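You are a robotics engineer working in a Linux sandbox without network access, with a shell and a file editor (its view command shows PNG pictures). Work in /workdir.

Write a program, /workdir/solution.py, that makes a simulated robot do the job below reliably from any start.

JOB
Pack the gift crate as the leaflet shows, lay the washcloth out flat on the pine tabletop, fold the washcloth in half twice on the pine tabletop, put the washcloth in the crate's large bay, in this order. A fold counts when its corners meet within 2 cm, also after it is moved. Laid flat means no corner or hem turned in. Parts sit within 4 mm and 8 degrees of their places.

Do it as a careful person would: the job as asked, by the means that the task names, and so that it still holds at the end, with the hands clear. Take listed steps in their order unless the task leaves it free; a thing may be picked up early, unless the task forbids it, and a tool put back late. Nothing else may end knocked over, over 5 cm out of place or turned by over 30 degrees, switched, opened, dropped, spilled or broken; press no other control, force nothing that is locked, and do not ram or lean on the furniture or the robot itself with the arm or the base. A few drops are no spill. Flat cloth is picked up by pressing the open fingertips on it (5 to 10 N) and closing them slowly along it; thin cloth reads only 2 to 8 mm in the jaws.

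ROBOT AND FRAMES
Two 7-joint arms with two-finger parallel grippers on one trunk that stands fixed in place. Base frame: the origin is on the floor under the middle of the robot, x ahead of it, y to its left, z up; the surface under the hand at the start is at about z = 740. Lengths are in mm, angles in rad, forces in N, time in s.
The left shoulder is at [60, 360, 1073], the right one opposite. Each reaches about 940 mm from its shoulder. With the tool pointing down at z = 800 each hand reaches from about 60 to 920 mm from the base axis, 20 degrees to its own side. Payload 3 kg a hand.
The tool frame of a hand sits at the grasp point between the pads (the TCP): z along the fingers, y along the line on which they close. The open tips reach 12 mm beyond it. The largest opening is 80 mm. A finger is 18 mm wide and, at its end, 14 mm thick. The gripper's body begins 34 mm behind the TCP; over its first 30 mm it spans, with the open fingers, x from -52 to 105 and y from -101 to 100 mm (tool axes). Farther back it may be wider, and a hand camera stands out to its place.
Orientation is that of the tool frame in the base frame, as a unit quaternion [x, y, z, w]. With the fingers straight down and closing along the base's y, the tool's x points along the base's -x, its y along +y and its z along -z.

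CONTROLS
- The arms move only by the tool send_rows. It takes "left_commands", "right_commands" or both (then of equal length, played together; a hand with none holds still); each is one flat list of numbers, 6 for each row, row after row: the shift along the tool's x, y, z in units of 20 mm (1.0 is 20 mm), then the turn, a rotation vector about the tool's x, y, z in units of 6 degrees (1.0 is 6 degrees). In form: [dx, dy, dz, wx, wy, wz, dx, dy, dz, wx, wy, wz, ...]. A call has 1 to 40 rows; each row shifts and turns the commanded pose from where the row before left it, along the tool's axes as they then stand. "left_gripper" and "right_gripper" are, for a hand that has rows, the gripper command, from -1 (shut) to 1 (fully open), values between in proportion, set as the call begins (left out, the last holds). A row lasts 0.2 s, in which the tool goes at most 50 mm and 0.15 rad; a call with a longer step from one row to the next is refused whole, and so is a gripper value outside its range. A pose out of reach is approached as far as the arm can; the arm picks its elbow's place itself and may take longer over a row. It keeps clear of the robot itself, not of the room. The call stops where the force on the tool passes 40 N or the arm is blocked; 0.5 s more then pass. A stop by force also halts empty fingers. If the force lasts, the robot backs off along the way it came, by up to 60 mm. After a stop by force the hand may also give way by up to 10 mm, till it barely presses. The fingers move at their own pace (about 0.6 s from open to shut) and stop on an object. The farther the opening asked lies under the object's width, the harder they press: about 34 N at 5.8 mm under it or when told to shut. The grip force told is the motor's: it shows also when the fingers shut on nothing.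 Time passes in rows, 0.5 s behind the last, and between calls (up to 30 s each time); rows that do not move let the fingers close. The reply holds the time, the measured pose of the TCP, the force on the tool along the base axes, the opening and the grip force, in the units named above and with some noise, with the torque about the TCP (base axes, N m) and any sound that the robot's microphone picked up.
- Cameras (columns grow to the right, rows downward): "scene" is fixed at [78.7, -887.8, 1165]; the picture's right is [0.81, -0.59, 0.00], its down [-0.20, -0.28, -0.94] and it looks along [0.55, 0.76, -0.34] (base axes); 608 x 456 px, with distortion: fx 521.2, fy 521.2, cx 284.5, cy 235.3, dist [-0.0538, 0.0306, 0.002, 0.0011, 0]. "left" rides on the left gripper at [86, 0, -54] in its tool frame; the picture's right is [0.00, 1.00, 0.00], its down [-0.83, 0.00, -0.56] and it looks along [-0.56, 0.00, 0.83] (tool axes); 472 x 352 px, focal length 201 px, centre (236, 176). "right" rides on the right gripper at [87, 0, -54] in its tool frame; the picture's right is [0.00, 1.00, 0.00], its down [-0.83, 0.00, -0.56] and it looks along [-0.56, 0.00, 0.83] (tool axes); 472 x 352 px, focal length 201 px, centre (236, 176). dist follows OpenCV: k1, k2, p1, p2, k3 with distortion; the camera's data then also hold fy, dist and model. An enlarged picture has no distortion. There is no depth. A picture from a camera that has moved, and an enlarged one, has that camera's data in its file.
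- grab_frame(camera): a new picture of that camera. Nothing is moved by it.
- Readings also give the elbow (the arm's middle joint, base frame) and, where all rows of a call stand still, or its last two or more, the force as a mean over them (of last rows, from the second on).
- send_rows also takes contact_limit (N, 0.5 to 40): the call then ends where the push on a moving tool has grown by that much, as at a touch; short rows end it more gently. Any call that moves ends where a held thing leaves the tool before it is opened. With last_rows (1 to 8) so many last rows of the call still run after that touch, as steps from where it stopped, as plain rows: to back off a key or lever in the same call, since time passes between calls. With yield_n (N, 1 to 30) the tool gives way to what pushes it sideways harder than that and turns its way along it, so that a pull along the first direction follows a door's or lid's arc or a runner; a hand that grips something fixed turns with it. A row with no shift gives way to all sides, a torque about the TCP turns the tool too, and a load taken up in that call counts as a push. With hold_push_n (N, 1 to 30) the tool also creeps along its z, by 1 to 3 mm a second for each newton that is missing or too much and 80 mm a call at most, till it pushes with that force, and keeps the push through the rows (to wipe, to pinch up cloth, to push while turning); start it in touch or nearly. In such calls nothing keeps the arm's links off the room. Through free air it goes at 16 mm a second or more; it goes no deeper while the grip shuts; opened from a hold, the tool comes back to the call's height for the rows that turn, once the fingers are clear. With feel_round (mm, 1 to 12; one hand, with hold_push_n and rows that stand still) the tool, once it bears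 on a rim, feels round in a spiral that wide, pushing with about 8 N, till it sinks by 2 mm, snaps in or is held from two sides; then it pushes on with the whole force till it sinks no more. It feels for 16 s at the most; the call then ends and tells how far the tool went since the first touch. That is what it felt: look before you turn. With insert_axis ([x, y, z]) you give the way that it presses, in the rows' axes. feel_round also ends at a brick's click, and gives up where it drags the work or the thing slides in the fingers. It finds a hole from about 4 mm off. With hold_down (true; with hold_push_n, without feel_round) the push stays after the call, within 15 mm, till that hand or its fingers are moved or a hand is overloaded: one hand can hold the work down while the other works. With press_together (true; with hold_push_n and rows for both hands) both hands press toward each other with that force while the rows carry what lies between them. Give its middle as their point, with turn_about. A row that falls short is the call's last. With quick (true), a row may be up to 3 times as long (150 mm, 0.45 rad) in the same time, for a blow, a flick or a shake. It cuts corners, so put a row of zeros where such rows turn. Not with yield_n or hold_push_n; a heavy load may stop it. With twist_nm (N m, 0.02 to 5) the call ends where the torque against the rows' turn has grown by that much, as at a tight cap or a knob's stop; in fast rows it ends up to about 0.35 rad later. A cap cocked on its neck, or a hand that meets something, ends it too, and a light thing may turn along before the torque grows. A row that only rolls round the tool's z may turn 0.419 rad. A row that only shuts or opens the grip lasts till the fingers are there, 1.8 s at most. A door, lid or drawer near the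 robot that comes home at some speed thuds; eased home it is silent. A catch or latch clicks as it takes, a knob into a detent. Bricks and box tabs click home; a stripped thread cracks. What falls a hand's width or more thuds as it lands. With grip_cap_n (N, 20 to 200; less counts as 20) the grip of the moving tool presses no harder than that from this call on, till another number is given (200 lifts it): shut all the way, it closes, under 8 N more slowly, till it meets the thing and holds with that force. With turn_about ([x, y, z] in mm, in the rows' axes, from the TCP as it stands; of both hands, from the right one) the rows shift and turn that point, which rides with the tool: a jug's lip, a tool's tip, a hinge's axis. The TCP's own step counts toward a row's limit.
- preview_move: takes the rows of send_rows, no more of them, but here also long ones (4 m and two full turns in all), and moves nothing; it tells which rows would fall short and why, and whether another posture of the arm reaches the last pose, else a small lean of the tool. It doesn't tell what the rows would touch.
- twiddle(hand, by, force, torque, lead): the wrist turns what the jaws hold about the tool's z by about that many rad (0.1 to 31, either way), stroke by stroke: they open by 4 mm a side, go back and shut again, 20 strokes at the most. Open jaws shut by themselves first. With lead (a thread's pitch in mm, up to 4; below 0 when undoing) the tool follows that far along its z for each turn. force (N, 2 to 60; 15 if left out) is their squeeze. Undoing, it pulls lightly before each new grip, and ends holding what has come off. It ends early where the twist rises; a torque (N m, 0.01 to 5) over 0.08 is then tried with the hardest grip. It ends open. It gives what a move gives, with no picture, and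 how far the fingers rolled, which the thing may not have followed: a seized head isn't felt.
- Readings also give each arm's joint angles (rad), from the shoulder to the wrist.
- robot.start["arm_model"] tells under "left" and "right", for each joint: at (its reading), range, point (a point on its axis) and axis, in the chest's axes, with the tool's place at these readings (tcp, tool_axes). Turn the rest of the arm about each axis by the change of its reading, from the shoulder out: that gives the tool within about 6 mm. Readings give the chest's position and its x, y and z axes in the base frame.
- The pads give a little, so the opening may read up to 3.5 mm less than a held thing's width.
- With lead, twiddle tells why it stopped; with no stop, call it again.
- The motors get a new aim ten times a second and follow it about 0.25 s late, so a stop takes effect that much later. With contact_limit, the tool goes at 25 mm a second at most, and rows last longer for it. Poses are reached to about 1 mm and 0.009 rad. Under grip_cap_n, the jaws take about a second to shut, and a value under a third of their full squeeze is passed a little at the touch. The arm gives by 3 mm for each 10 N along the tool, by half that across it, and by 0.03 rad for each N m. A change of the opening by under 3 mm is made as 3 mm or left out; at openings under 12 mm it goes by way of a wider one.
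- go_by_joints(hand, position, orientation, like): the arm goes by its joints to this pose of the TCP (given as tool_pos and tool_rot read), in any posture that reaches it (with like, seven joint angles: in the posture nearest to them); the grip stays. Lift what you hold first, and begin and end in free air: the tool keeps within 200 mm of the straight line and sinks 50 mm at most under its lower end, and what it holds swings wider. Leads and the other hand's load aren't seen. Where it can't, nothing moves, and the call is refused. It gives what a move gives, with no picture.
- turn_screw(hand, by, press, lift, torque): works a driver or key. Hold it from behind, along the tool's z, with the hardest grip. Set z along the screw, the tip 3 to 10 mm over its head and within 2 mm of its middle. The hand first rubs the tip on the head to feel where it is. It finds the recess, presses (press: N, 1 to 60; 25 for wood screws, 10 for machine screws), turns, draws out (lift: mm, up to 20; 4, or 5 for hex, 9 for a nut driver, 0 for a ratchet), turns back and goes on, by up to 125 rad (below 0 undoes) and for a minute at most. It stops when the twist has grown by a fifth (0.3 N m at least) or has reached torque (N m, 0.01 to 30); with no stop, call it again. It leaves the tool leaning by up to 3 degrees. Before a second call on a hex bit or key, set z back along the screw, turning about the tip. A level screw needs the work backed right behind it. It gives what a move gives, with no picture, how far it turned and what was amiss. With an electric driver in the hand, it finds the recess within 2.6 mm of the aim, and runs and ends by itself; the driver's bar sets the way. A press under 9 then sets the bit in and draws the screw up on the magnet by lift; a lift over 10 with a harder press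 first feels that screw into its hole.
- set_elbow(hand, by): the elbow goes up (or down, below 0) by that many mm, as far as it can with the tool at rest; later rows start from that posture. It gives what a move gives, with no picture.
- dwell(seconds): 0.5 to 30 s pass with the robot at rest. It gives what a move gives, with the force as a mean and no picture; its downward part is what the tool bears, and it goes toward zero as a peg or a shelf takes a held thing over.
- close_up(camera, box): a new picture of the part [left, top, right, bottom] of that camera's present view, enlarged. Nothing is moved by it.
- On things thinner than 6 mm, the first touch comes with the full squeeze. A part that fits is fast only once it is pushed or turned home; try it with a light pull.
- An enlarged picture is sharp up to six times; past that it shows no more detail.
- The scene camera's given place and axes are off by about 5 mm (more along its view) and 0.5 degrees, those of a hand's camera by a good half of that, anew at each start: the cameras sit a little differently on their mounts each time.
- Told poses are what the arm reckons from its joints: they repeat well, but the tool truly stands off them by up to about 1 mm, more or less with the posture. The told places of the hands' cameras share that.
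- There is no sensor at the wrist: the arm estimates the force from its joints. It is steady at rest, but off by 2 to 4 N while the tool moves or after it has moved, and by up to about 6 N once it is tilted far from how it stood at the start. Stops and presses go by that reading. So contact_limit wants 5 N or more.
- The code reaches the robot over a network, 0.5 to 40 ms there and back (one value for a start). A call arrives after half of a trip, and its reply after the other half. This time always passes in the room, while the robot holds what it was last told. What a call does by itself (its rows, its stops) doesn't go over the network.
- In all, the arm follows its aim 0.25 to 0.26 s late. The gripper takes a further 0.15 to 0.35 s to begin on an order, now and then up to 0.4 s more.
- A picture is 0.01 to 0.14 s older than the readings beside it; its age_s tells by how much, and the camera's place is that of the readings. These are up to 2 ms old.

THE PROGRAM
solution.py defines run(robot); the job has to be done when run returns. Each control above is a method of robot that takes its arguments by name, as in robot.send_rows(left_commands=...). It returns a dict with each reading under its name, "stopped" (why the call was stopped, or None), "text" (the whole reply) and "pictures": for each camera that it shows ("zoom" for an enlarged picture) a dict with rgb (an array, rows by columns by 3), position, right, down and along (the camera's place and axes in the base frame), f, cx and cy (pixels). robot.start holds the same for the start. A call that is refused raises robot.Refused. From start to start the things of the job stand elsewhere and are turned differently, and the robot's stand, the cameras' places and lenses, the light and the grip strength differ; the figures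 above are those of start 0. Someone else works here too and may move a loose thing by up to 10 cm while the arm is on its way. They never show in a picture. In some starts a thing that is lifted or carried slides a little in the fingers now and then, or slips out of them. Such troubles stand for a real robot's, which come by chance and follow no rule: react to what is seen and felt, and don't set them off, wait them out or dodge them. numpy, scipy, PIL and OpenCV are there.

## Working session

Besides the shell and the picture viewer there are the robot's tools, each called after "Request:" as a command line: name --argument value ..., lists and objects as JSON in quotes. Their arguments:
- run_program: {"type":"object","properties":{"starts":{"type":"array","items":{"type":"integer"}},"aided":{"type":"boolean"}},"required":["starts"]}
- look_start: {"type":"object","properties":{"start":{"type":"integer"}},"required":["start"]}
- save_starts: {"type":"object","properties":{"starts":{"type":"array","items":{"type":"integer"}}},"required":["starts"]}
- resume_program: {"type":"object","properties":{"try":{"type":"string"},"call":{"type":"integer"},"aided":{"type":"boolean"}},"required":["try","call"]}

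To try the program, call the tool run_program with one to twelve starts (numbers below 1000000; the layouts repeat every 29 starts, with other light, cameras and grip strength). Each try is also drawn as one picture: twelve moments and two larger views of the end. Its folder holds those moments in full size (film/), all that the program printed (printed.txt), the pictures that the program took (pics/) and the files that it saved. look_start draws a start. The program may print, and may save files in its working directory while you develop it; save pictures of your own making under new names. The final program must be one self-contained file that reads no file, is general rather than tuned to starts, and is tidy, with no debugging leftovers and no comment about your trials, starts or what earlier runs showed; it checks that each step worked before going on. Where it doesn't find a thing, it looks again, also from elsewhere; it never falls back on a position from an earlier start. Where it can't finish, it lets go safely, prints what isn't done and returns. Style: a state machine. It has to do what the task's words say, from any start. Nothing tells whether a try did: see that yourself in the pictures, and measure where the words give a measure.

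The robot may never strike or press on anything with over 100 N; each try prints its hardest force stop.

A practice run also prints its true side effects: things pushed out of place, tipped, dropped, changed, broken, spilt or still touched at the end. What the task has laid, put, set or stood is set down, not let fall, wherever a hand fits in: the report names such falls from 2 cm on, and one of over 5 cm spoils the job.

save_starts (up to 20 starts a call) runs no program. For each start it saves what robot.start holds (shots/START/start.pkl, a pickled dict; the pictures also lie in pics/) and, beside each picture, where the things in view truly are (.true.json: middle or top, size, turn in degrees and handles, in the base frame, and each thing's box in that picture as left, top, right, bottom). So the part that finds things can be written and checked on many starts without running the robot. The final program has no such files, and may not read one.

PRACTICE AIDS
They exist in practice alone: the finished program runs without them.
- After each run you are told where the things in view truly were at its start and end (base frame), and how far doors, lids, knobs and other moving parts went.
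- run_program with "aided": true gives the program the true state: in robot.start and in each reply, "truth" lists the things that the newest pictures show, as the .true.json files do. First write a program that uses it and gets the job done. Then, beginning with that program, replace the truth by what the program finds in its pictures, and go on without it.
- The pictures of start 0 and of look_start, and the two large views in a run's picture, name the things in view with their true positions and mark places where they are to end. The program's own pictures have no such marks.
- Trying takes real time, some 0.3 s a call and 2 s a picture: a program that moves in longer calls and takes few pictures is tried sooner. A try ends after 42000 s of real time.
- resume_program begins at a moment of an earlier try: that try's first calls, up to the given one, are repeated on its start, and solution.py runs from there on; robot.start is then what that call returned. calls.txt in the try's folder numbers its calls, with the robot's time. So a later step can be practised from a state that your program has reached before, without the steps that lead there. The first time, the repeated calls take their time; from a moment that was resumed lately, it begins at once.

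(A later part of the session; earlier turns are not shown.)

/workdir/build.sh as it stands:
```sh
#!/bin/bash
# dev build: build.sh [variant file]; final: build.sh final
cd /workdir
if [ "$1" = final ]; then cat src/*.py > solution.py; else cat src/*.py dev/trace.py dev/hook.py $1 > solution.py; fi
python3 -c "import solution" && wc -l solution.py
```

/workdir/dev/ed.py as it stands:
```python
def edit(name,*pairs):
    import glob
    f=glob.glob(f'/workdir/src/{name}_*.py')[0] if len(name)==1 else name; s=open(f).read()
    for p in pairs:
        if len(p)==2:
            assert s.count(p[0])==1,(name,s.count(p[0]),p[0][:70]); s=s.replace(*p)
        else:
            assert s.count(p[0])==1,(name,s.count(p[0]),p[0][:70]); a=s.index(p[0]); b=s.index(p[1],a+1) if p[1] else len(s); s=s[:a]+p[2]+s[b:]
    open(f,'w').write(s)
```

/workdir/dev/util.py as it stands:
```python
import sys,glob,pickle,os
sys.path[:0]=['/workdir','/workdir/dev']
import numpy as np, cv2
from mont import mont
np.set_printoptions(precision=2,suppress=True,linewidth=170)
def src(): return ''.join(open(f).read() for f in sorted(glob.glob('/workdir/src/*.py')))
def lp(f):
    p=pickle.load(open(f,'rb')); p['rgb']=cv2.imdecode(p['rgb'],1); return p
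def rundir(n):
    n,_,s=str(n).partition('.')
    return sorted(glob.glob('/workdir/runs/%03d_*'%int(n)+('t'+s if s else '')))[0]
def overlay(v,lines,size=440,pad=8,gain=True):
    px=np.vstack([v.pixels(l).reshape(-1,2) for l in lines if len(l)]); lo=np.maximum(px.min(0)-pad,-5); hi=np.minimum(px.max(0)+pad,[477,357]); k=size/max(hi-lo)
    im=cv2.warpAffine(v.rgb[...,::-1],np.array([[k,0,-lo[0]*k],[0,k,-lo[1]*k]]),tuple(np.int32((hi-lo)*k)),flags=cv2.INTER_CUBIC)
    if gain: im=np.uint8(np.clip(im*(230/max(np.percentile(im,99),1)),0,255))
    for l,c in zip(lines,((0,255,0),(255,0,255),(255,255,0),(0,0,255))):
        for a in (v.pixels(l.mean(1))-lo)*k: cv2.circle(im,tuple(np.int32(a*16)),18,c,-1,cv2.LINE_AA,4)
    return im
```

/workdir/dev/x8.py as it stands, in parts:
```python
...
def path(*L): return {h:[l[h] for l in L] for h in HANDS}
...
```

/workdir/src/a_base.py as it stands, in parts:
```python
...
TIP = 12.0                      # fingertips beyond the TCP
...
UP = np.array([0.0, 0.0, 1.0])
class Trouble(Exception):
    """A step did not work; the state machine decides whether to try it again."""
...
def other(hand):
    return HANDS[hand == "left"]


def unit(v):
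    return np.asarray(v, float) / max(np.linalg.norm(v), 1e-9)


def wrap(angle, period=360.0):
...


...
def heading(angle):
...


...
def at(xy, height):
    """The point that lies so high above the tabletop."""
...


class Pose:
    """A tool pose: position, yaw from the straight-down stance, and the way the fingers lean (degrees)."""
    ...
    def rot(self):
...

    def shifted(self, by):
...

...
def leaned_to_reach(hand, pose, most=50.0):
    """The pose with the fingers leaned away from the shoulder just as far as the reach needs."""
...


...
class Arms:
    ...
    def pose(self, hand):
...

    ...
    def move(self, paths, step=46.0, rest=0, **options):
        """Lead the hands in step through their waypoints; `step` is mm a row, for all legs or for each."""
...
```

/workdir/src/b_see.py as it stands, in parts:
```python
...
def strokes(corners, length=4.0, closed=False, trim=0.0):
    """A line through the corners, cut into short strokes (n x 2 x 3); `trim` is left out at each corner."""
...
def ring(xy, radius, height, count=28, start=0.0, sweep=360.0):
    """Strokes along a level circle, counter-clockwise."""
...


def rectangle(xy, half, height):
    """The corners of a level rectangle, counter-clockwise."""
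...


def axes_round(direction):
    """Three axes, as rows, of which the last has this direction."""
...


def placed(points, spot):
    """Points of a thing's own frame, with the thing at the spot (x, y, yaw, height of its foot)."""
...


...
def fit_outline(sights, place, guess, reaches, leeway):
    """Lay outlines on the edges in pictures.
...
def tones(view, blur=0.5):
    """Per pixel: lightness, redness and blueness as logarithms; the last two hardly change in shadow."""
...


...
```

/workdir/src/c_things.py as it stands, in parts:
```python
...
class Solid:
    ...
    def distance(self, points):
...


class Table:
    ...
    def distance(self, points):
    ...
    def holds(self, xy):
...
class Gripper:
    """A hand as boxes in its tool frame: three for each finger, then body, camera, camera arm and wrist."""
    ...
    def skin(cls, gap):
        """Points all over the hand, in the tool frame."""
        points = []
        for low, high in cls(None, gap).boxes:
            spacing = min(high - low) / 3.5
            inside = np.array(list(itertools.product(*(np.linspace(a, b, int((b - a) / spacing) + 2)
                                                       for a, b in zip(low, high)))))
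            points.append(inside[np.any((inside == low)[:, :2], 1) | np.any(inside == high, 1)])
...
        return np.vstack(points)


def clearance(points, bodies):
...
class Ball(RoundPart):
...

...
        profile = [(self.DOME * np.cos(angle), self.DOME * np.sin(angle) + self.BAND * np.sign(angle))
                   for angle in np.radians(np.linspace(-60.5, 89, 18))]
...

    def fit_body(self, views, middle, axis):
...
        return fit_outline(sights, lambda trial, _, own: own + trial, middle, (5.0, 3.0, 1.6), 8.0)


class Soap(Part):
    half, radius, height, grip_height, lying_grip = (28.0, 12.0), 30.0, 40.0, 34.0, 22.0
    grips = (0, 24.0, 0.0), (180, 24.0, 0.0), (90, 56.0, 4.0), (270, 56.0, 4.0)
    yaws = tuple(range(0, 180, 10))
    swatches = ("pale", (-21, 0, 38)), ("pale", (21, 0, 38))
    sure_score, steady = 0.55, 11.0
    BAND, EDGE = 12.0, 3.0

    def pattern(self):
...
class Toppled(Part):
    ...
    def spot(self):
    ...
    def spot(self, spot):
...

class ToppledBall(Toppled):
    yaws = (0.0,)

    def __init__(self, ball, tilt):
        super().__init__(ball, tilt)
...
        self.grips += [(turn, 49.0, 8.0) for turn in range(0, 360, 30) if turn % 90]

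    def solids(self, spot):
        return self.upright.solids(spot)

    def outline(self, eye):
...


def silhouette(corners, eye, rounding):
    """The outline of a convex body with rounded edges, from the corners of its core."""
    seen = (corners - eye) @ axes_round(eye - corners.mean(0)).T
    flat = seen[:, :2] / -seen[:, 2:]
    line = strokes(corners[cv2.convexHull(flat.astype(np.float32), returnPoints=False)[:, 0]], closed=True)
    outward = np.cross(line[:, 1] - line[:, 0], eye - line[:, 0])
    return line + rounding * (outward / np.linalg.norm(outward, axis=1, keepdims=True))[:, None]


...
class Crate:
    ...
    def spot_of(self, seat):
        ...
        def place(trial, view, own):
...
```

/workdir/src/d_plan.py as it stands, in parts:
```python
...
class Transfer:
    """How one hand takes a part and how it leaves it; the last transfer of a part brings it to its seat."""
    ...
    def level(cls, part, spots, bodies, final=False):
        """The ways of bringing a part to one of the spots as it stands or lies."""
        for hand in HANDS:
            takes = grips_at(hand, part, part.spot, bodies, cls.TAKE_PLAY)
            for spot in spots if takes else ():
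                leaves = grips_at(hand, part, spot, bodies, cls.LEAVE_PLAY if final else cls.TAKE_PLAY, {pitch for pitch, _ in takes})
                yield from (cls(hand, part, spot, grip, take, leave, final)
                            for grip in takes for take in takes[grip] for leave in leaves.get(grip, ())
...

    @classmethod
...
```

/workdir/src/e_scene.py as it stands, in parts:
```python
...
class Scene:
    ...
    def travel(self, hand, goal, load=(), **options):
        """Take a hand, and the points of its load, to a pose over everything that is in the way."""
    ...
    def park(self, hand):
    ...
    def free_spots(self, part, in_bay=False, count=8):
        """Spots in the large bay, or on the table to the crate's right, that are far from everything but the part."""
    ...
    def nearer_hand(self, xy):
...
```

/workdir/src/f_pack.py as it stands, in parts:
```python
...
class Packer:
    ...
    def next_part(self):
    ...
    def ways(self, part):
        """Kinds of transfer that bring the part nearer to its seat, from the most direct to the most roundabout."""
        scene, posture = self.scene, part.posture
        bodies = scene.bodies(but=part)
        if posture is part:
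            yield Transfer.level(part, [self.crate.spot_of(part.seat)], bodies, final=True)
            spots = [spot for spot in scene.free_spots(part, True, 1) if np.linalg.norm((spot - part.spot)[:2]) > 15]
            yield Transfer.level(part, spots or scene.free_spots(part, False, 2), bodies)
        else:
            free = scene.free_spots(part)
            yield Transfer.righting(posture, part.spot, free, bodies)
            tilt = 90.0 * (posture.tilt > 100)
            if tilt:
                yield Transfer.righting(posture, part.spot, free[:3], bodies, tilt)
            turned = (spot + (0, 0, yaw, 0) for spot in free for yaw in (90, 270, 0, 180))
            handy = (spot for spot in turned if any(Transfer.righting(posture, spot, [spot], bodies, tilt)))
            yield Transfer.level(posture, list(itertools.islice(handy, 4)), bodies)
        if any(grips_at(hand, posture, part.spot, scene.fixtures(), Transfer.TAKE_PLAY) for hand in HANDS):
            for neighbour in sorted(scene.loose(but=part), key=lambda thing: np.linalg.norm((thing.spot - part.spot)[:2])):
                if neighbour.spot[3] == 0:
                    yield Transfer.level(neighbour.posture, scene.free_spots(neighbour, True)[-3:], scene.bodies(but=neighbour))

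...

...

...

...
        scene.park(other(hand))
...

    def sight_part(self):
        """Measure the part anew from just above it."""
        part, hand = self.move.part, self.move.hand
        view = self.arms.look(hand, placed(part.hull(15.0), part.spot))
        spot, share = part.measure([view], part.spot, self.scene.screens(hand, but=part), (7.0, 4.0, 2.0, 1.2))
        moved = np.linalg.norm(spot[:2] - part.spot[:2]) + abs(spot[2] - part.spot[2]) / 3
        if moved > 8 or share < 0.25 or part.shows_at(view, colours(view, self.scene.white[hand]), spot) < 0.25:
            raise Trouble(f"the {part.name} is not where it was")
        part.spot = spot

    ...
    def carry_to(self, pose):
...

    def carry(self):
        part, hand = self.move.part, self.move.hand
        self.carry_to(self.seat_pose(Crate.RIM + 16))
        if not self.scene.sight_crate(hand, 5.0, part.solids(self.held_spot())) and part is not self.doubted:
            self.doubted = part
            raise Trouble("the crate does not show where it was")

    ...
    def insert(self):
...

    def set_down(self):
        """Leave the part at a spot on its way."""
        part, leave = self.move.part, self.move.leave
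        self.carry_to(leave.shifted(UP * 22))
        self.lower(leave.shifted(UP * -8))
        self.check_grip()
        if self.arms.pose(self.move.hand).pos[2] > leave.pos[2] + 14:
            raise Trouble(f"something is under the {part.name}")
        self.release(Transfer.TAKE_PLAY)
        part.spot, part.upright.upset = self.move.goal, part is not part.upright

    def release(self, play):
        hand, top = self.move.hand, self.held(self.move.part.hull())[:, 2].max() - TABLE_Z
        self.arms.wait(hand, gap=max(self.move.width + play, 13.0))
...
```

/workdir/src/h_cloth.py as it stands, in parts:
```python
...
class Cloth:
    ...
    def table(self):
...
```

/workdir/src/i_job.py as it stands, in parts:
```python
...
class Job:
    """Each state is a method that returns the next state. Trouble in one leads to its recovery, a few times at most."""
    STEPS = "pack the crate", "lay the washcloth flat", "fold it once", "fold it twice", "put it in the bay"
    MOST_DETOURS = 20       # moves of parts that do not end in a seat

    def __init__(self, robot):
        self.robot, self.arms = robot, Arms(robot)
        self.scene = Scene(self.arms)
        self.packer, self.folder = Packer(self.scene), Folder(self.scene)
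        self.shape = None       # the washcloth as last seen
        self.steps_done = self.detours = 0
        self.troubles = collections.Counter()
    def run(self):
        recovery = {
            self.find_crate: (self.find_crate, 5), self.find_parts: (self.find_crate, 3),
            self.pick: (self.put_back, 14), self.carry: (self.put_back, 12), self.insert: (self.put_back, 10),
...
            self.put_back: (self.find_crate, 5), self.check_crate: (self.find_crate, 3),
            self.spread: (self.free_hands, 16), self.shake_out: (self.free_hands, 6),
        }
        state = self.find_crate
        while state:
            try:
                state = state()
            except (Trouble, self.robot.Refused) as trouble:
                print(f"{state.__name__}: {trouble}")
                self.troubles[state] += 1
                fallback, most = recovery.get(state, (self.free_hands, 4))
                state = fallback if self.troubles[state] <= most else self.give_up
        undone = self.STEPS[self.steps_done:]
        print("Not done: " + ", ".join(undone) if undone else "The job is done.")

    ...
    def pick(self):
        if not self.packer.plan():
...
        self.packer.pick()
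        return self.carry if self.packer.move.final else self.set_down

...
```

```bash
cd /workdir; cat > tmp/e.py <<'E'
import sys; sys.path.insert(0,'dev')
from ed import edit
edit('c',('''        self.swatches = [(colour, np.roll(point, 1) + self.foot) for colour, point in part.swatches]
''',''),
('''    def fit_body(self''','''class Soap(Part)''','''    def body(self, axis):
        """Points all over it, from the band's middle; the flat foot lies opposite the axis."""
        profile = [(self.DOME * np.cos(angle), self.DOME * np.sin(angle) + self.BAND * np.sign(angle))
                   for angle in np.radians(np.linspace(-60.5, 89, 18))]
        return np.vstack([ring((0, 0), radius, height, 40)[:, 0] for radius, height in profile]) @ axes_round(axis)

    def fit_body(self, views, middle, axis):
        """The band's middle and the share of the outline that fits."""
        sights = [(view, tones(view), silhouette(self.body(axis), view.pos - middle, 0.0)) for view in views]
        return fit_outline(sights, lambda trial, _, own: own + trial, middle, (5.0, 3.0, 1.6), 8.0)


'''),
('''class ToppledBall(Toppled):''','''def silhouette(''','''class ToppledBall(Toppled):
    yaws = (0.0,)

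    def __init__(self, ball, tilt):
        super().__init__(ball, tilt)
        self.grip_along = 0.0
        self.grips += [(turn, 49.0, 8.0) for turn in range(0, 360, 30) if turn % 90]

    def solids(self, spot):
        return self.upright.solids(spot)

    def outline(self, eye):
        up, ahead = heading(self.tilt)
        return silhouette(self.upright.body((ahead, 0.0, up)) + UP * Ball.DOME, eye, 0.0)


'''),
('''            points.append(inside[np.any((inside == low)[:, :2], 1) | np.any(inside == high, 1)])
''','''            points.append(inside[np.any((inside == low)[:, :2], 1) | np.any(inside == high, 1)])
            if 8 < spacing < 30:    # a leading edge must not straddle a thin wall
                points.append(strokes(rectangle((low + high)[:2] / 2, (high - low)[:2] / 2, high[2]), 7.0, True)[:, 0])
'''))
edit('d',('''                            for grip in takes for take in takes[grip] for leave in leaves.get(grip, ()))
''','''                            for grip in takes for take in takes[grip] for leave in leaves.get(grip, ())
                            if part is part.upright or abs(wrap(leave[1].yaw - take[1].yaw - spot[2] + part.spot[2])) < 1)
'''))
edit('f',('''                if neighbour.spot[3] == 0 and neighbour.posture is neighbour:
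                    yield Transfer.level(neighbour, ''','''                if neighbour.spot[3] == 0:
                    yield Transfer.level(neighbour.posture, '''),
('''    def sight_part(self):''','''    def nudge(self):
        """Press the shut fingers on the next part and draw it out of a place where no grip fits."""
        part, scene = self.next_part(), self.scene
        hand, bodies = scene.nearer_hand(part.spot), scene.bodies(but=part)
        top, skin = placed(UP * part.posture.height, part.spot), Gripper.skin(0)
        hull = placed(part.posture.hull() * (1, 1, 0) + UP * 14, part.spot)
        walls = [body for body in bodies if body.distance(at(part.spot, part.spot[3])) > 1]
        way = max((np.r_[30 * heading(angle), 0.0] for angle in range(0, 360, 15)),
                  key=lambda way: clearance(hull + way, walls).min() - 99 * (not scene.table.holds(hull + 2 * way).all()))
        poses = [leaned_to_reach(hand, Pose(top + UP * TIP - way / 4, yaw, heading(yaw) * pitch))
                 for yaw in allowed_yaws(hand, top, bearing(way), 30) for pitch in (0, -20)]

        def room(pose):
            return min(clearance(pose.shifted(way * share).place(skin), bodies).min() for share in (0, 0.5, 1))

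        press = max(poses, key=lambda pose: min(room(pose), 3) + abs(pose.rot[:, 1] @ unit(way)) - np.linalg.norm(pose.lean) / 20)
        if room(press) < 0.5:
            raise Trouble(f"no finger fits to the {part.name}")
        scene.park(other(hand))
        scene.travel(hand, press.shifted(UP * 20), gap=0)
        part.upset = True
        if self.arms.move({hand: press.shifted(UP * -10)}, step=3, contact_limit=6):
            self.arms.move({hand: self.arms.pose(hand).shifted(way)}, step=4)
        self.arms.move({hand: self.arms.pose(hand).shifted(UP * 50)}, step=15)

    def sight_part(self):'''))
edit('i',('''            raise Trouble(f"no grip fits the {self.packer.next_part().name}")
''','''            return self.nudge
'''),('''    def set_down(self):''','''    def carry(self):''','''    def set_down(self):
        self.packer.set_down()
        return self.after_detour(self.find_parts if isinstance(self.packer.move.part, Toppled) else self.pick)

    def nudge(self):
        self.packer.nudge()
        return self.after_detour(self.find_crate)

    def after_detour(self, state):
        self.detours += 1
        return state if self.detours <= self.MOST_DETOURS else self.give_up

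'''),('''            self.set_down: (self.put_back, 10),
''','''            self.set_down: (self.put_back, 10), self.nudge: (self.find_crate, 3),
'''),('# transfers that do not end in a seat','# moves of parts that do not end in a seat'))
E
python3 tmp/e.py; cat > dev/v6.py <<'E'
def corner(J,p,local,turn=0):
    """stand a part in the bay, then shove it with the held grip toward a corner/wall"""
    S,P=J.scene,J.packer; B=S.bodies(but=p)
    P.move=m=min(Transfer.level(p,S.free_spots(p,True,1),B),key=lambda m:m.cost); P.pick()
    g=S.crate.spot_of(np.r_[local,0,0]); P.carry_to(m.leave.shifted(np.r_[g[:2]-m.goal[:2],20])); P.release(10)
    p.spot=np.r_[g[:3],5]; p.upset=True
_v5=variant
def variant(J,n):
    if n not in (241,242,246,249): return _v5(J,n)
    real=J.pick; first=[1]
    @functools.wraps(real)
    def pick():
        S=J.scene
        if not first or not S.parts[3].packed: return real()
        first.pop(); corner(J,S.parts[4],{241:(3,-72),242:(-132,-72),246:(3,72),249:(-132,72)}[n]); return J.find_crate
    J.pick=pick; J.spread=J.finish
E
./build.sh "dev/v5.py dev/v6.py"; time python3 dev/dry.py $(seq 0 28 | tr '\n' ' ') 2>&1 | grep -v "^   t" | cut -c1-150 | awk '{ if ($0 ~ /The job is done/) n++; else print } END {print n}'
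```

```text
2362 solution.py
29
real	8m41.272s
user	8m34.569s
sys	0m7.264s
```

Request:
run_program --starts '[239,240,241,242,244,245,246,247]' --aided true

```text
start 239: the program ran to its end; ended at 416 s after 197 calls; force stops 0; side effects: none; picture: runs/029_start239/film.png
truly, at the start (base frame, mm): crate divider middle [646.0, -137.0, 771.0], turned -11.0 degrees; bubble bath bottle middle [522.0, -307.0, 782.0], turned 178.0 degrees; lip balm middle [492.0, -204.0, 769.0], turned 136.0 degrees; guest soap middle [470.0, -142.0, 760.0], turned -84.0 degrees; gift ball middle [445.0, -311.0, 765.0], turned 55.0 degrees; gift ball middle [731.0, -242.0, 765.0], turned 9.0 degrees; gift ball middle [592.0, -256.0, 765.0], turned -121.0 degrees; washcloth middle [574.0, 334.0, 759.0], its own corners [[590.0, 427.0, 743.0], [513.0, 348.0, 743.0], [600.0, 158.0, 743.0], [680.0, 362.0, 744.0]], 37% lying open; pine tabletop top [698.0, 90.0, 740.0], turned -90.0 degrees; crate's large bay top [541.0, 25.0, 745.0], turned -90.0 degrees; divider rest middle [646.0, -137.0, 749.0], turned -101.0 degrees; pine gift crate middle [606.0, 25.0, 760.0], turned -90.0 degrees; leaflet middle [882.0, -100.0, 873.0], turned -90.0 degrees
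truly, at the end (base frame, mm): crate divider middle [638.0, 20.0, 772.0], turned -90.0 degrees; bubble bath bottle middle [735.0, 86.0, 806.0], turned -58.0 degrees; lip balm middle [735.0, 36.0, 793.0], turned -179.0 degrees; guest soap middle [734.0, -32.0, 784.0], turned -90.0 degrees; gift ball middle [675.0, 84.0, 789.0], turned 85.0 degrees; gift ball middle [676.0, 21.0, 789.0], turned 39.0 degrees; gift ball middle [674.0, -44.0, 789.0], turned -120.0 degrees; washcloth middle [574.0, 334.0, 759.0], its own corners [[590.0, 427.0, 743.0], [513.0, 348.0, 743.0], [600.0, 158.0, 743.0], [680.0, 362.0, 744.0]], 37% lying open; crate's large bay top [542.0, 21.0, 745.0], turned -90.0 degrees
truly, parts that move: light switch rocker turns from -7 (shut) to 7 (open) degrees: 7 at the start, 7 to 7 on the way, 7 at the end
hows pink ball 1.0
  #196 t414.5 R[15] [418.9,-559.5,1042.0] y19.9 l[0.3,-0.2] F[-0.5,0.2,1.3] g79.9 
  #197 t416.4 R[0] [419.3,-559.3,1042.3] y19.9 l[0.4,-0.3] F[-0.3,0.8,2.0] g79.9 hand=right position=[418.9,-559.5,1042.0] like=[-0.942,-0.419,0.45,2.55,0.0,0.983,-0.7] orientation=[-0.173,0.985,-0.002,0.002]
Not done: lay the washcloth flat, fold it once, fold it twice, put it in the bay
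CPU 78

start 240: the program ran to its end; ended at 598 s after 290 calls; force stops 0; side effects: none; picture: runs/029_start240/film.png
truly, at the start (base frame, mm): crate divider middle [578.0, -180.0, 771.0], turned -9.0 degrees; bubble bath bottle middle [554.0, -353.0, 782.0], turned -114.0 degrees; lip balm middle [723.0, -159.0, 769.0], turned -63.0 degrees; guest soap middle [643.0, -286.0, 760.0], turned 142.0 degrees; gift ball middle [741.0, -301.0, 765.0], turned -163.0 degrees; gift ball middle [554.0, -284.0, 765.0], turned -175.0 degrees; gift ball middle [453.0, -285.0, 765.0], turned 162.0 degrees; washcloth middle [683.0, 290.0, 759.0], its own corners [[698.0, 384.0, 743.0], [621.0, 304.0, 743.0], [711.0, 113.0, 743.0], [789.0, 320.0, 745.0]], 37% lying open; pine tabletop top [748.0, 40.0, 740.0], turned -90.0 degrees; crate's large bay top [592.0, -25.0, 745.0], turned -90.0 degrees; divider rest middle [578.0, -180.0, 749.0], turned -99.0 degrees; pine gift crate middle [656.0, -25.0, 760.0], turned -90.0 degrees; leaflet middle [932.0, -150.0, 873.0], turned -90.0 degrees
truly, at the end (base frame, mm): crate divider middle [687.0, -28.0, 772.0], turned -90.0 degrees; bubble bath bottle middle [784.0, 37.0, 806.0], turned -144.0 degrees; lip balm middle [784.0, -12.0, 793.0], turned -138.0 degrees; guest soap middle [782.0, -80.0, 784.0], turned 90.0 degrees; gift ball middle [723.0, 36.0, 789.0], turned 24.0 degrees; gift ball middle [722.0, -29.0, 789.0], turned 64.0 degrees; gift ball middle [723.0, -92.0, 789.0], turned 162.0 degrees; washcloth middle [683.0, 290.0, 759.0], its own corners [[698.0, 384.0, 743.0], [621.0, 304.0, 743.0], [711.0, 113.0, 743.0], [789.0, 320.0, 745.0]], 37% lying open; crate's large bay top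 [591.0, -28.0, 745.0], turned -90.0 degrees
truly, parts that move: light switch rocker turns from -7 (shut) to 7 (open) degrees: 7 at the start, 7 to 7 on the way, 7 at the end
k ball 1.0
  #289 t594.8 R[14] [419.7,-558.4,1040.2] y20.1 l[-0.1,-0.1] F[-2.9,0.0,0.6] g80.1 
  #290 t597.6 R[0] [419.8,-558.6,1040.3] y19.9 l[-0.2,-0.0] F[-2.9,1.7,-0.9] g80.1 hand=right position=[419.7,-558.4,1040.2] like=[-0.927,-0.457,0.45,2.543,0.0,1.005,-0.614] orientation=[-0.175,0.985,-0.001,-0.001]
Not done: lay the washcloth flat, fold it once, fold it twice, put it in the bay
CPU 115

start 241: the program ran to its end; ended at 608 s after 338 calls; force stops 0; side effects: none; picture: runs/029_start241/film.png
truly, at the start (base frame, mm): crate divider middle [622.0, -169.0, 771.0], turned 0.0 degrees; bubble bath bottle middle [630.0, -266.0, 782.0], turned -10.0 degrees; lip balm middle [794.0, -242.0, 769.0], turned -160.0 degrees; guest soap middle [676.0, -326.0, 760.0], turned 5.0 degrees; gift ball middle [519.0, -344.0, 765.0], turned -90.0 degrees; gift ball middle [717.0, -261.0, 765.0], turned -46.0 degrees; gift ball middle [535.0, -274.0, 765.0], turned 160.0 degrees; washcloth middle [608.0, 291.0, 759.0], its own corners [[622.0, 379.0, 743.0], [547.0, 304.0, 743.0], [641.0, 116.0, 743.0], [710.0, 320.0, 744.0]], 37% lying open; pine tabletop top [748.0, 40.0, 740.0], turned -90.0 degrees; crate's large bay top [592.0, -25.0, 745.0], turned -90.0 degrees; divider rest middle [622.0, -169.0, 749.0], turned -90.0 degrees; pine gift crate middle [656.0, -25.0, 760.0], turned -90.0 degrees; leaflet middle [936.0, -157.0, 873.0], turned -90.0 degrees
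truly, at the end (base frame, mm): crate divider middle [691.0, -26.0, 772.0], turned -92.0 degrees; bubble bath bottle middle [790.0, 36.0, 806.0], turned -26.0 degrees; lip balm middle [794.0, -22.0, 794.0], turned -140.0 degrees; guest soap middle [786.0, -82.0, 784.0], turned 88.0 degrees; gift ball middle [730.0, 35.0, 789.0], turned 44.0 degrees; gift ball middle [728.0, -28.0, 789.0], turned -58.0 degrees; gift ball middle [724.0, -91.0, 789.0], turned -156.0 degrees; washcloth middle [608.0, 291.0, 759.0], its own corners [[622.0, 379.0, 743.0], [547.0, 304.0, 743.0], [641.0, 116.0, 743.0], [710.0, 320.0, 744.0]], 37% lying open; crate's large bay top [594.0, -24.0, 745.0], turned -92.0 degrees
truly, parts that move: light switch rocker turns from -7 (shut) to 7 (open) degrees: 7 at the start, 7 to 7 on the way, 7 at the end

  #337 t606.2 R[14] [419.8,-560.6,1040.0] y20.3 l[0.1,0.1] F[-1.4,0.4,-1.9] g80.1 
  #338 t607.9 R[0] [420.1,-560.3,1040.5] y20.2 l[-0.0,0.1] F[-1.1,-0.9,-0.5] g80.1 hand=right position=[419.8,-560.6,1040.0] like=[-0.9490000000000001,-0.391,0.45,2.548,0.0,0.972,-0.761] orientation=[-0.176,0.984,0.001,0.001]
Not done: lay the washcloth flat, fold it once, fold it twice, put it in the bay
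CPU 113

start 242: the program ran to its end; ended at 270 s after 146 calls; force stops 0; side effects: none; picture: runs/029_start242/film.png
truly, at the start (base frame, mm): crate divider middle [581.0, -177.0, 771.0], turned -2.0 degrees; bubble bath bottle middle [695.0, -345.0, 782.0], turned 84.0 degrees; lip balm middle [737.0, -166.0, 769.0], turned -31.0 degrees; guest soap middle [575.0, -342.0, 760.0], turned 121.0 degrees; gift ball middle [487.0, -269.0, 765.0], turned 138.0 degrees; gift ball middle [619.0, -262.0, 765.0], turned -113.0 degrees; gift ball middle [435.0, -188.0, 765.0], turned -128.0 degrees; washcloth middle [620.0, 304.0, 760.0], its own corners [[668.0, 399.0, 743.0], [573.0, 339.0, 743.0], [583.0, 138.0, 743.0], [733.0, 281.0, 744.0]], 36% lying open; pine tabletop top [698.0, 40.0, 740.0], turned -90.0 degrees; crate's large bay top [542.0, -25.0, 745.0], turned -90.0 degrees; divider rest middle [581.0, -177.0, 749.0], turned -92.0 degrees; leaflet middle [882.0, -150.0, 873.0], turned -90.0 degrees; pine gift crate middle [606.0, -25.0, 760.0], turned -90.0 degrees; light switch rocker middle [984.0, -330.0, 1193.0], turned to 7.0 degrees (shut -7.0, open 7.0)
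truly, at the end (base frame, mm): crate divider middle [638.0, -31.0, 772.0], turned -90.0 degrees; bubble bath bottle middle [736.0, 33.0, 806.0], turned 83.0 degrees; lip balm middle [735.0, -16.0, 793.0], turned -20.0 degrees; guest soap middle [733.0, -85.0, 784.0], turned 90.0 degrees; gift ball middle [676.0, 30.0, 789.0], turned -88.0 degrees; gift ball middle [673.0, -33.0, 789.0], turned -168.0 degrees; gift ball middle [673.0, -96.0, 789.0], turned -114.0 degrees; washcloth middle [620.0, 304.0, 760.0], its own corners [[668.0, 399.0, 743.0], [573.0, 339.0, 743.0], [583.0, 138.0, 743.0], [733.0, 281.0, 744.0]], 36% lying open; pine tabletop top [698.0, 40.0, 740.0], turned -90.0 degrees; crate's large bay top [542.0, -31.0, 745.0], turned -90.0 degrees
truly, parts that move: light switch rocker turns from -7 (shut) to 7 (open) degrees: 7 at the start, 7 to 7 on the way, 7 at the end
hows pink ball 1.0
  #145 t267.4 R[14] [421.2,-559.1,1039.8] y20.0 l[0.0,0.0] F[-0.5,-0.6,-0.1] g79.8 
  #146 t270.3 R[0] [421.0,-559.0,1039.8] y20.0 l[0.3,-0.2] F[0.4,-0.8,-1.5] g79.8 hand=right position=[421.2,-559.1,1039.8] like=[-0.931,-0.435,0.45,2.543,0.0,0.995,-0.644] orientation=[-0.174,0.985,0.0,0.0]
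Not done: lay the washcloth flat, fold it once, fold it twice, put it in the bay
CPU 34

start 244: the program ran to its end; ended at 654 s after 322 calls; force stops 0; side effects: none; picture: runs/029_start244/film.png
truly, at the start (base frame, mm): crate divider middle [568.0, -225.0, 771.0], turned -1.0 degrees; bubble bath bottle middle [624.0, -306.0, 782.0], turned 64.0 degrees; lip balm middle [700.0, -259.0, 769.0], turned 155.0 degrees; guest soap middle [643.0, -392.0, 760.0], turned -131.0 degrees; gift ball middle [394.0, -367.0, 765.0], turned -89.0 degrees; gift ball middle [505.0, -313.0, 765.0], turned -57.0 degrees; gift ball middle [410.0, -291.0, 765.0], turned -54.0 degrees; washcloth middle [515.0, 276.0, 759.0], its own corners [[533.0, 366.0, 743.0], [453.0, 290.0, 743.0], [540.0, 103.0, 743.0], [623.0, 309.0, 745.0]], 36% lying open; pine tabletop top [648.0, -10.0, 740.0], turned -90.0 degrees; crate's large bay top [492.0, -75.0, 745.0], turned -90.0 degrees; divider rest middle [568.0, -225.0, 749.0], turned -91.0 degrees; pine gift crate middle [556.0, -75.0, 760.0], turned -90.0 degrees; light switch rocker middle [934.0, -380.0, 1193.0], turned to 7.0 degrees (shut -7.0, open 7.0); leaflet middle [832.0, -200.0, 873.0], turned -90.0 degrees
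truly, at the end (base frame, mm): crate divider middle [586.0, -81.0, 772.0], turned -90.0 degrees; bubble bath bottle middle [683.0, -17.0, 806.0], turned 63.0 degrees; lip balm middle [684.0, -65.0, 793.0], turned -97.0 degrees; guest soap middle [682.0, -134.0, 784.0], turned -90.0 degrees; gift ball middle [622.0, -19.0, 789.0], turned -45.0 degrees; gift ball middle [622.0, -82.0, 789.0], turned 105.0 degrees; gift ball middle [622.0, -145.0, 789.0], turned -159.0 degrees; washcloth middle [515.0, 276.0, 759.0], its own corners [[533.0, 366.0, 743.0], [453.0, 290.0, 743.0], [540.0, 103.0, 743.0], [623.0, 309.0, 745.0]], 36% lying open; pine tabletop top [648.0, -10.0, 740.0], turned -90.0 degrees; crate's large bay top [490.0, -81.0, 745.0], turned -90.0 degrees
truly, parts that move: light switch rocker turns from -7 (shut) to 7 (open) degrees: 7 at the start, 7 to 7 on the way, 7 at the end
nk ball 1.0
  #321 t651.5 R[12] [421.3,-558.4,1041.0] y19.8 l[-0.1,-0.2] F[-0.2,-0.7,-0.2] g79.9 
  #322 t654.1 R[0] [421.4,-558.2,1040.9] y19.9 l[0.0,-0.1] F[0.4,-0.2,0.2] g79.9 hand=right position=[421.3,-558.4,1041.0] like=[-0.94,-0.393,0.45,2.546,0.0,0.977,-0.738] orientation=[-0.172,0.985,-0.002,-0.001]
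Not done: lay the washcloth flat, fold it once, fold it twice, put it in the bay
CPU 123

start 245: the program ran to its end; ended at 556 s after 273 calls; force stops 0; side effects: none; picture: runs/029_start245/film.png
truly, at the start (base frame, mm): crate divider middle [709.0, -217.0, 771.0], turned 1.0 degrees; bubble bath bottle middle [548.0, -234.0, 782.0], turned 6.0 degrees; lip balm middle [466.0, -395.0, 769.0], turned -38.0 degrees; guest soap middle [538.0, -307.0, 760.0], turned -90.0 degrees; gift ball middle [523.0, -393.0, 765.0], turned -84.0 degrees; gift ball middle [758.0, -309.0, 765.0], turned 123.0 degrees; gift ball middle [475.0, -242.0, 765.0], turned -166.0 degrees; washcloth middle [716.0, 263.0, 760.0], its own corners [[741.0, 346.0, 743.0], [657.0, 281.0, 744.0], [731.0, 89.0, 743.0], [823.0, 279.0, 743.0]], 36% lying open; pine tabletop top [748.0, -10.0, 740.0], turned -90.0 degrees; crate's large bay top [592.0, -75.0, 745.0], turned -90.0 degrees; divider rest middle [709.0, -217.0, 749.0], turned -89.0 degrees; pine gift crate middle [656.0, -75.0, 760.0], turned -90.0 degrees; leaflet middle [932.0, -200.0, 873.0], turned -90.0 degrees
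truly, at the end (base frame, mm): crate divider middle [689.0, -81.0, 772.0], turned 90.0 degrees; bubble bath bottle middle [785.0, -14.0, 806.0], turned 141.0 degrees; lip balm middle [787.0, -65.0, 793.0], turned -157.0 degrees; guest soap middle [785.0, -133.0, 784.0], turned -90.0 degrees; gift ball middle [726.0, -18.0, 789.0], turned -53.0 degrees; gift ball middle [727.0, -81.0, 789.0], turned -6.0 degrees; gift ball middle [726.0, -144.0, 789.0], turned -136.0 degrees; washcloth middle [716.0, 263.0, 760.0], its own corners [[741.0, 346.0, 743.0], [657.0, 281.0, 744.0], [731.0, 89.0, 743.0], [823.0, 279.0, 743.0]], 36% lying open; pine tabletop top [748.0, -10.0, 740.0], turned -90.0 degrees; crate's large bay top [593.0, -80.0, 745.0], turned -90.0 degrees
truly, parts that move: light switch rocker turns from -7 (shut) to 7 (open) degrees: 7 at the start, 7 to 7 on the way, 7 at the end
pink ball 1.0
  #272 t553.8 R[13] [420.0,-560.1,1040.9] y20.0 l[-0.1,-0.0] F[-0.2,-1.4,0.8] g79.6 
  #273 t556.1 R[0] [420.4,-560.1,1041.1] y20.1 l[-0.2,-0.2] F[-1.4,0.0,2.0] g79.6 hand=right position=[420.0,-560.1,1040.9] like=[-0.916,-0.518,0.45,2.529,0.0,1.044,-0.531] orientation=[-0.174,0.985,0.0,-0.001]
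Not done: lay the washcloth flat, fold it once, fold it twice, put it in the bay
CPU 116

start 246: the program ran to its end; ended at 888 s after 517 calls; force stops 0; side effects: none; picture: runs/029_start246/film.png
truly, at the start (base frame, mm): crate divider middle [693.0, -186.0, 771.0], turned 0.0 degrees; bubble bath bottle middle [715.0, -275.0, 782.0], turned 66.0 degrees; lip balm middle [571.0, -158.0, 769.0], turned 84.0 degrees; guest soap middle [849.0, -341.0, 760.0], turned 101.0 degrees; gift ball middle [638.0, -289.0, 765.0], turned -86.0 degrees; gift ball middle [827.0, -250.0, 765.0], turned 129.0 degrees; gift ball middle [559.0, -256.0, 765.0], turned -77.0 degrees; washcloth middle [726.0, 301.0, 759.0], its own corners [[738.0, 394.0, 743.0], [663.0, 314.0, 743.0], [757.0, 129.0, 743.0], [836.0, 338.0, 744.0]], 38% lying open; pine tabletop top [798.0, 40.0, 740.0], turned -90.0 degrees; crate's large bay top [642.0, -25.0, 745.0], turned -90.0 degrees; divider rest middle [693.0, -186.0, 749.0], turned -90.0 degrees; pine gift crate middle [706.0, -25.0, 760.0], turned -90.0 degrees; leaflet middle [982.0, -150.0, 873.0], turned -90.0 degrees
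truly, at the end (base frame, mm): crate divider middle [738.0, -29.0, 772.0], turned -90.0 degrees; bubble bath bottle middle [833.0, 36.0, 806.0], turned 170.0 degrees; lip balm middle [834.0, -13.0, 793.0], turned -172.0 degrees; guest soap middle [832.0, -81.0, 784.0], turned 90.0 degrees; gift ball middle [638.0, -289.0, 765.0], turned -86.0 degrees; gift ball middle [855.0, -171.0, 765.0], turned 138.0 degrees; gift ball middle [559.0, -256.0, 765.0], turned -77.0 degrees; washcloth middle [726.0, 301.0, 759.0], its own corners [[738.0, 394.0, 743.0], [663.0, 314.0, 743.0], [757.0, 129.0, 743.0], [836.0, 338.0, 744.0]], 38% lying open; crate's large bay top [641.0, -29.0, 745.0], turned -90.0 degrees
truly, parts that move: light switch rocker turns from -7 (shut) to 7 (open) degrees: 7 at the start, 7 to 7 on the way, 7 at the end
.4 R[13] [420.6,-561.8,1039.7] y20.0 l[-0.1,0.3] F[-1.3,-1.3,1.5] g0.0 
  #517 t888.2 R[0] [420.6,-561.7,1039.7] y20.0 l[-0.2,0.3] F[-1.0,-0.3,1.9] g0.0 hand=right position=[420.6,-561.8,1039.7] like=[-0.9490000000000001,-0.389,0.45,2.543,0.0,0.977,-0.744] orientation=[-0.174,0.985,0.003,0.0]
Not done: pack the crate, lay the washcloth flat, fold it once, fold it twice, put it in the bay
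CPU 156

start 247: the program ran to its end; ended at 535 s after 238 calls; force stops 0; side effects: none; picture: runs/029_start247/film.png
truly, at the start (base frame, mm): crate divider middle [701.0, -72.0, 771.0], turned -6.0 degrees; bubble bath bottle middle [739.0, -204.0, 782.0], turned 50.0 degrees; lip balm middle [652.0, -136.0, 769.0], turned -178.0 degrees; guest soap middle [831.0, -220.0, 760.0], turned 45.0 degrees; gift ball middle [540.0, -236.0, 765.0], turned -83.0 degrees; gift ball middle [660.0, -220.0, 765.0], turned -6.0 degrees; gift ball middle [823.0, -139.0, 765.0], turned -85.0 degrees; washcloth middle [686.0, 403.0, 759.0], its own corners [[700.0, 491.0, 743.0], [626.0, 417.0, 743.0], [715.0, 228.0, 743.0], [791.0, 433.0, 744.0]], 37% lying open; pine tabletop top [798.0, 140.0, 740.0], turned -90.0 degrees; crate's large bay top [641.0, 75.0, 745.0], turned -90.0 degrees; divider rest middle [701.0, -72.0, 749.0], turned -96.0 degrees; pine gift crate middle [706.0, 75.0, 760.0], turned -90.0 degrees
truly, at the end (base frame, mm): crate divider middle [737.0, 69.0, 772.0], turned 90.0 degrees; bubble bath bottle middle [832.0, 135.0, 806.0], turned 66.0 degrees; lip balm middle [834.0, 83.0, 793.0], turned -42.0 degrees; guest soap middle [833.0, 16.0, 784.0], turned 90.0 degrees; gift ball middle [773.0, 131.0, 789.0], turned -67.0 degrees; gift ball middle [773.0, 67.0, 789.0], turned -111.0 degrees; gift ball middle [772.0, 4.0, 789.0], turned -39.0 degrees; washcloth middle [686.0, 403.0, 759.0], its own corners [[700.0, 491.0, 743.0], [626.0, 417.0, 743.0], [715.0, 228.0, 743.0], [791.0, 433.0, 744.0]], 37% lying open; crate's large bay top [641.0, 69.0, 745.0], turned -90.0 degrees
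truly, parts that move: light switch rocker turns from -7 (shut) to 7 (open) degrees: 7 at the start, 7 to 7 on the way, 7 at the end
ll 1.0
  #237 t532.5 R[16] [421.7,-560.8,1039.3] y20.3 l[0.3,0.2] F[1.4,1.3,0.3] g79.8 
  #238 t534.8 R[0] [421.5,-561.1,1039.2] y20.3 l[0.3,0.2] F[0.7,2.0,1.5] g79.8 hand=right position=[421.7,-560.8,1039.3] like=[-0.9530000000000001,-0.374,0.45,2.548,0.0,0.962,-0.817] orientation=[-0.176,0.984,0.001,0.003]
Not done: lay the washcloth flat, fold it once, fold it twice, put it in the bay
CPU 100
```

```bash
cd /workdir; for d in runs/029_*; do echo == $d; grep -E "^(TOPPLED|FAILED|CRASH|PLAN|EXAM|Not d|[a-z_]+:)" $d/printed.txt | grep -v "True \[" | sed 's/ False.*//' | cut -c1-90 | head -22; done
```

```text
== runs/029_start239
TOPPLED bottle 55 az -30 [ 502.4 -264.4  786.3] ([513.0, -275.0, 757.0], -120.0, 90)
EXAM bottle 90.0 [ 514.4 -275.4  331.     0. ]
EXAM green ball 0 [ 591.9 -256.    -0.     0. ]
PLAN bottle Toppled right 0 34.0 151 -> 180 0
EXAM bottle 90.0 [ 451.6 -149.8   -0.2    0. ]
PLAN bottle Toppled right 15 34.0 180 -> 100 -70
EXAM bottle 0 [ 501.4 -242.5    0.     0. ]
Not done: lay the washcloth flat, fold it once, fold it twice, put it in the bay
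== runs/029_start240
TOPPLED soap 55 az 90 [ 654.  -293.3  770. ] ([656.0, -282.0, 752.0], -157.0, 90)
TOPPLED pink ball 30 az 151 [ 756.5 -331.5  766.6] ([719.0, -320.0, 762.0], -95.0, 114)
EXAM soap 90.0 [ 655.9 -281.9  112.7    0. ]
EXAM pink ball 114.0 [ 719.4 -320.3  160.4    0. ]
PLAN pink ball ToppledBall right 0 48.0 160 -> 0 0
EXAM pink ball 111.0 [560.9  10.9  -1.6   5. ]
PLAN soap Toppled right 10 56.0 -67 -> -60 -70
EXAM soap 0 [ 621.1 -326.7   30.3    0. ]
PLAN soap Soap right -20.0 24.0 30 -> 0 -20
PLAN pink ball ToppledBall right -10 48.0 -2 -> -20 10
EXAM pink ball 90.0 [ 695.7 -331.3  -20.8    0. ]
PLAN pink ball ToppledBall right 20 48.0 159 -> 120 -55
EXAM pink ball 0 [ 723.4 -290.5   -0.     0. ]
Not done: lay the washcloth flat, fold it once, fold it twice, put it in the bay
== runs/029_start241
EXAM blue ball 0 [ 656.9 -105.5   -0.     5. ]
pick: the blue ball is not in the jaws
EXAM blue ball 26.0 [ 656.6 -103.8  -91.6    5. ]
PLAN blue ball ToppledBall right -5 51.0 178 -> 179 -5
set_down: something is under the blue ball
EXAM blue ball 0 [658.6 -95.9  -0.    5. ]
PLAN
EXAM blue ball 0 [656.8 -93.8  -0.    5. ]
PLAN
EXAM blue ball 0 [651.4 -86.1  -0.    5. ]
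PLAN
EXAM blue ball 0 [649.8 -81.9  -0.    5. ]
PLAN
EXAM blue ball 0 [650.1 -82.    0.    5. ]
PLAN
EXAM blue ball 0 [649.3 -79.   -0.    5. ]
Not done: lay the washcloth flat, fold it once, fold it twice, put it in the bay
== runs/029_start242
pick: the blue ball is not where it was
EXAM blue ball 0 [ 642.6 -314.4   -0.     0. ]
Not done: lay the washcloth flat, fold it once, fold it twice, put it in the bay
== runs/029_start244
TOPPLED lip balm 55 az -90 [ 472.9 -368.2  774.6] ([475.0, -373.0, 750.0], 1.0, 90)
TOPPLED blue ball 30 az -120 [ 554.9 -359.1  767.5] ([527.0, -387.0, 762.0], -39.0, 114)
EXAM lip balm 90.0 [ 474.  -371.   270.5    0. ]
EXAM blue ball 114.0 [ 526.6 -386.3 -130.9    0. ]
insert: the soap does not go in
EXAM soap 0 [ 641.2 -392.    49.1    0. ]
PLAN blue ball ToppledBall right -5 49.0 19 -> 150 -5
EXAM blue ball 114.0 [518.  -41.3  -0.    5. ]
PLAN lip balm Toppled right 20 19.4 91 -> -60 -70
EXAM lip balm 0 [ 469. -346.    0.    0.]
PLAN blue ball ToppledBall right -15 48.0 0 -> 60 10
EXAM blue ball 90.0 [ 613.2 -380.    59.5    0. ]
PLAN blue ball ToppledBall right -45 48.0 60 -> 60 30
EXAM blue ball 0 [ 610.9 -390.1    0.     0. ]
Not done: lay the washcloth flat, fold it once, fold it twice, put it in the bay
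== runs/029_start245
TOPPLED bottle 55 az -60 [ 647.3 -374.4  786.3] ([652.0, -386.0, 757.0], 30.0, 90)
TOPPLED blue ball 45 az 0 [ 747.8 -383.   767.4] ([750.0, -386.0, 765.0], 59.0, 45)
EXAM bottle 90.0 [ 652.8 -387.5  300.2    0. ]
EXAM blue ball 45.0 [ 749.8 -385.5   -4.2    0. ]
PLAN bottle Toppled right 5 34.0 -60 -> 0 5
EXAM bottle 90.0 [ 630.9 -345.     0.8    0. ]
PLAN bottle Toppled right -40 34.0 1 -> 60 45
pick: the bottle is not where it was
EXAM bottle 90.0 [ 681.1 -373.5  339.7    0. ]
PLAN bottle Toppled right -5 34.0 160 -> 180 -5
EXAM bottle 90.0 [ 631.8 -340.5    0.1    0. ]
PLAN bottle Toppled right 25 34.0 180 -> 100 -65
EXAM bottle 0 [ 664.2 -389.1   -0.     0. ]
PLAN blue ball ToppledBall right -20 48.0 -4 -> -60 25
EXAM blue ball 0 [ 754.  -385.6    0.     0. ]
Not done: lay the washcloth flat, fold it once, fold it twice, put it in the bay
== runs/029_start246
pick: the blue ball is not where it was
EXAM blue ball 0 [ 839.6 -177.5    0.     0. ]
PLAN
EXAM blue ball 0 [ 840.5 -176.9    0.     0. ]
PLAN
EXAM blue ball 0 [ 841.4 -176.5    0.     0. ]
PLAN
EXAM blue ball 0 [ 842.2 -176.4   -0.     0. ]
PLAN
EXAM blue ball 0 [ 844.  -175.5    0.     0. ]
PLAN
EXAM blue ball 0 [ 844.6 -175.4   -0.     0. ]
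PLAN
EXAM blue ball 0 [ 845.5 -174.7   -0.     0. ]
PLAN
EXAM blue ball 0 [ 845.2 -174.5    0.     0. ]
PLAN
EXAM blue ball 0 [ 845.8 -174.4    0.     0. ]
PLAN
EXAM blue ball 0 [ 846.2 -174.2   -0.     0. ]
PLAN
EXAM blue ball 0 [ 846.8 -174.1   -0.     0. ]
== runs/029_start247
TOPPLED lip balm 55 az 60 [ 546.7 -142.3  775.7] ([551.0, -135.0, 750.0], -30.0, 90)
EXAM lip balm 90.0 [ 551.  -135.2   59.3    0. ]
EXAM green ball 0 [ 823.7 -137.8    0.     0. ]
PLAN green ball Ball right 10.0 48.0 0 -> 75 10
PLAN bottle Bottle right 0.0 34.0 195 -> 195 0
PLAN lip balm Toppled right 0 19.4 59 -> 90 0
EXAM lip balm 90.0 [ 795.9 -178.2   89.4    0. ]
PLAN lip balm Toppled right 20 19.4 -91 -> 120 -65
EXAM lip balm 0 [ 796.6 -181.8   -0.     0. ]
PLAN lip balm Balm right 0.0 19.4 150 -> 210 0
Not done: lay the washcloth flat, fold it once, fold it twice, put it in the bay
```

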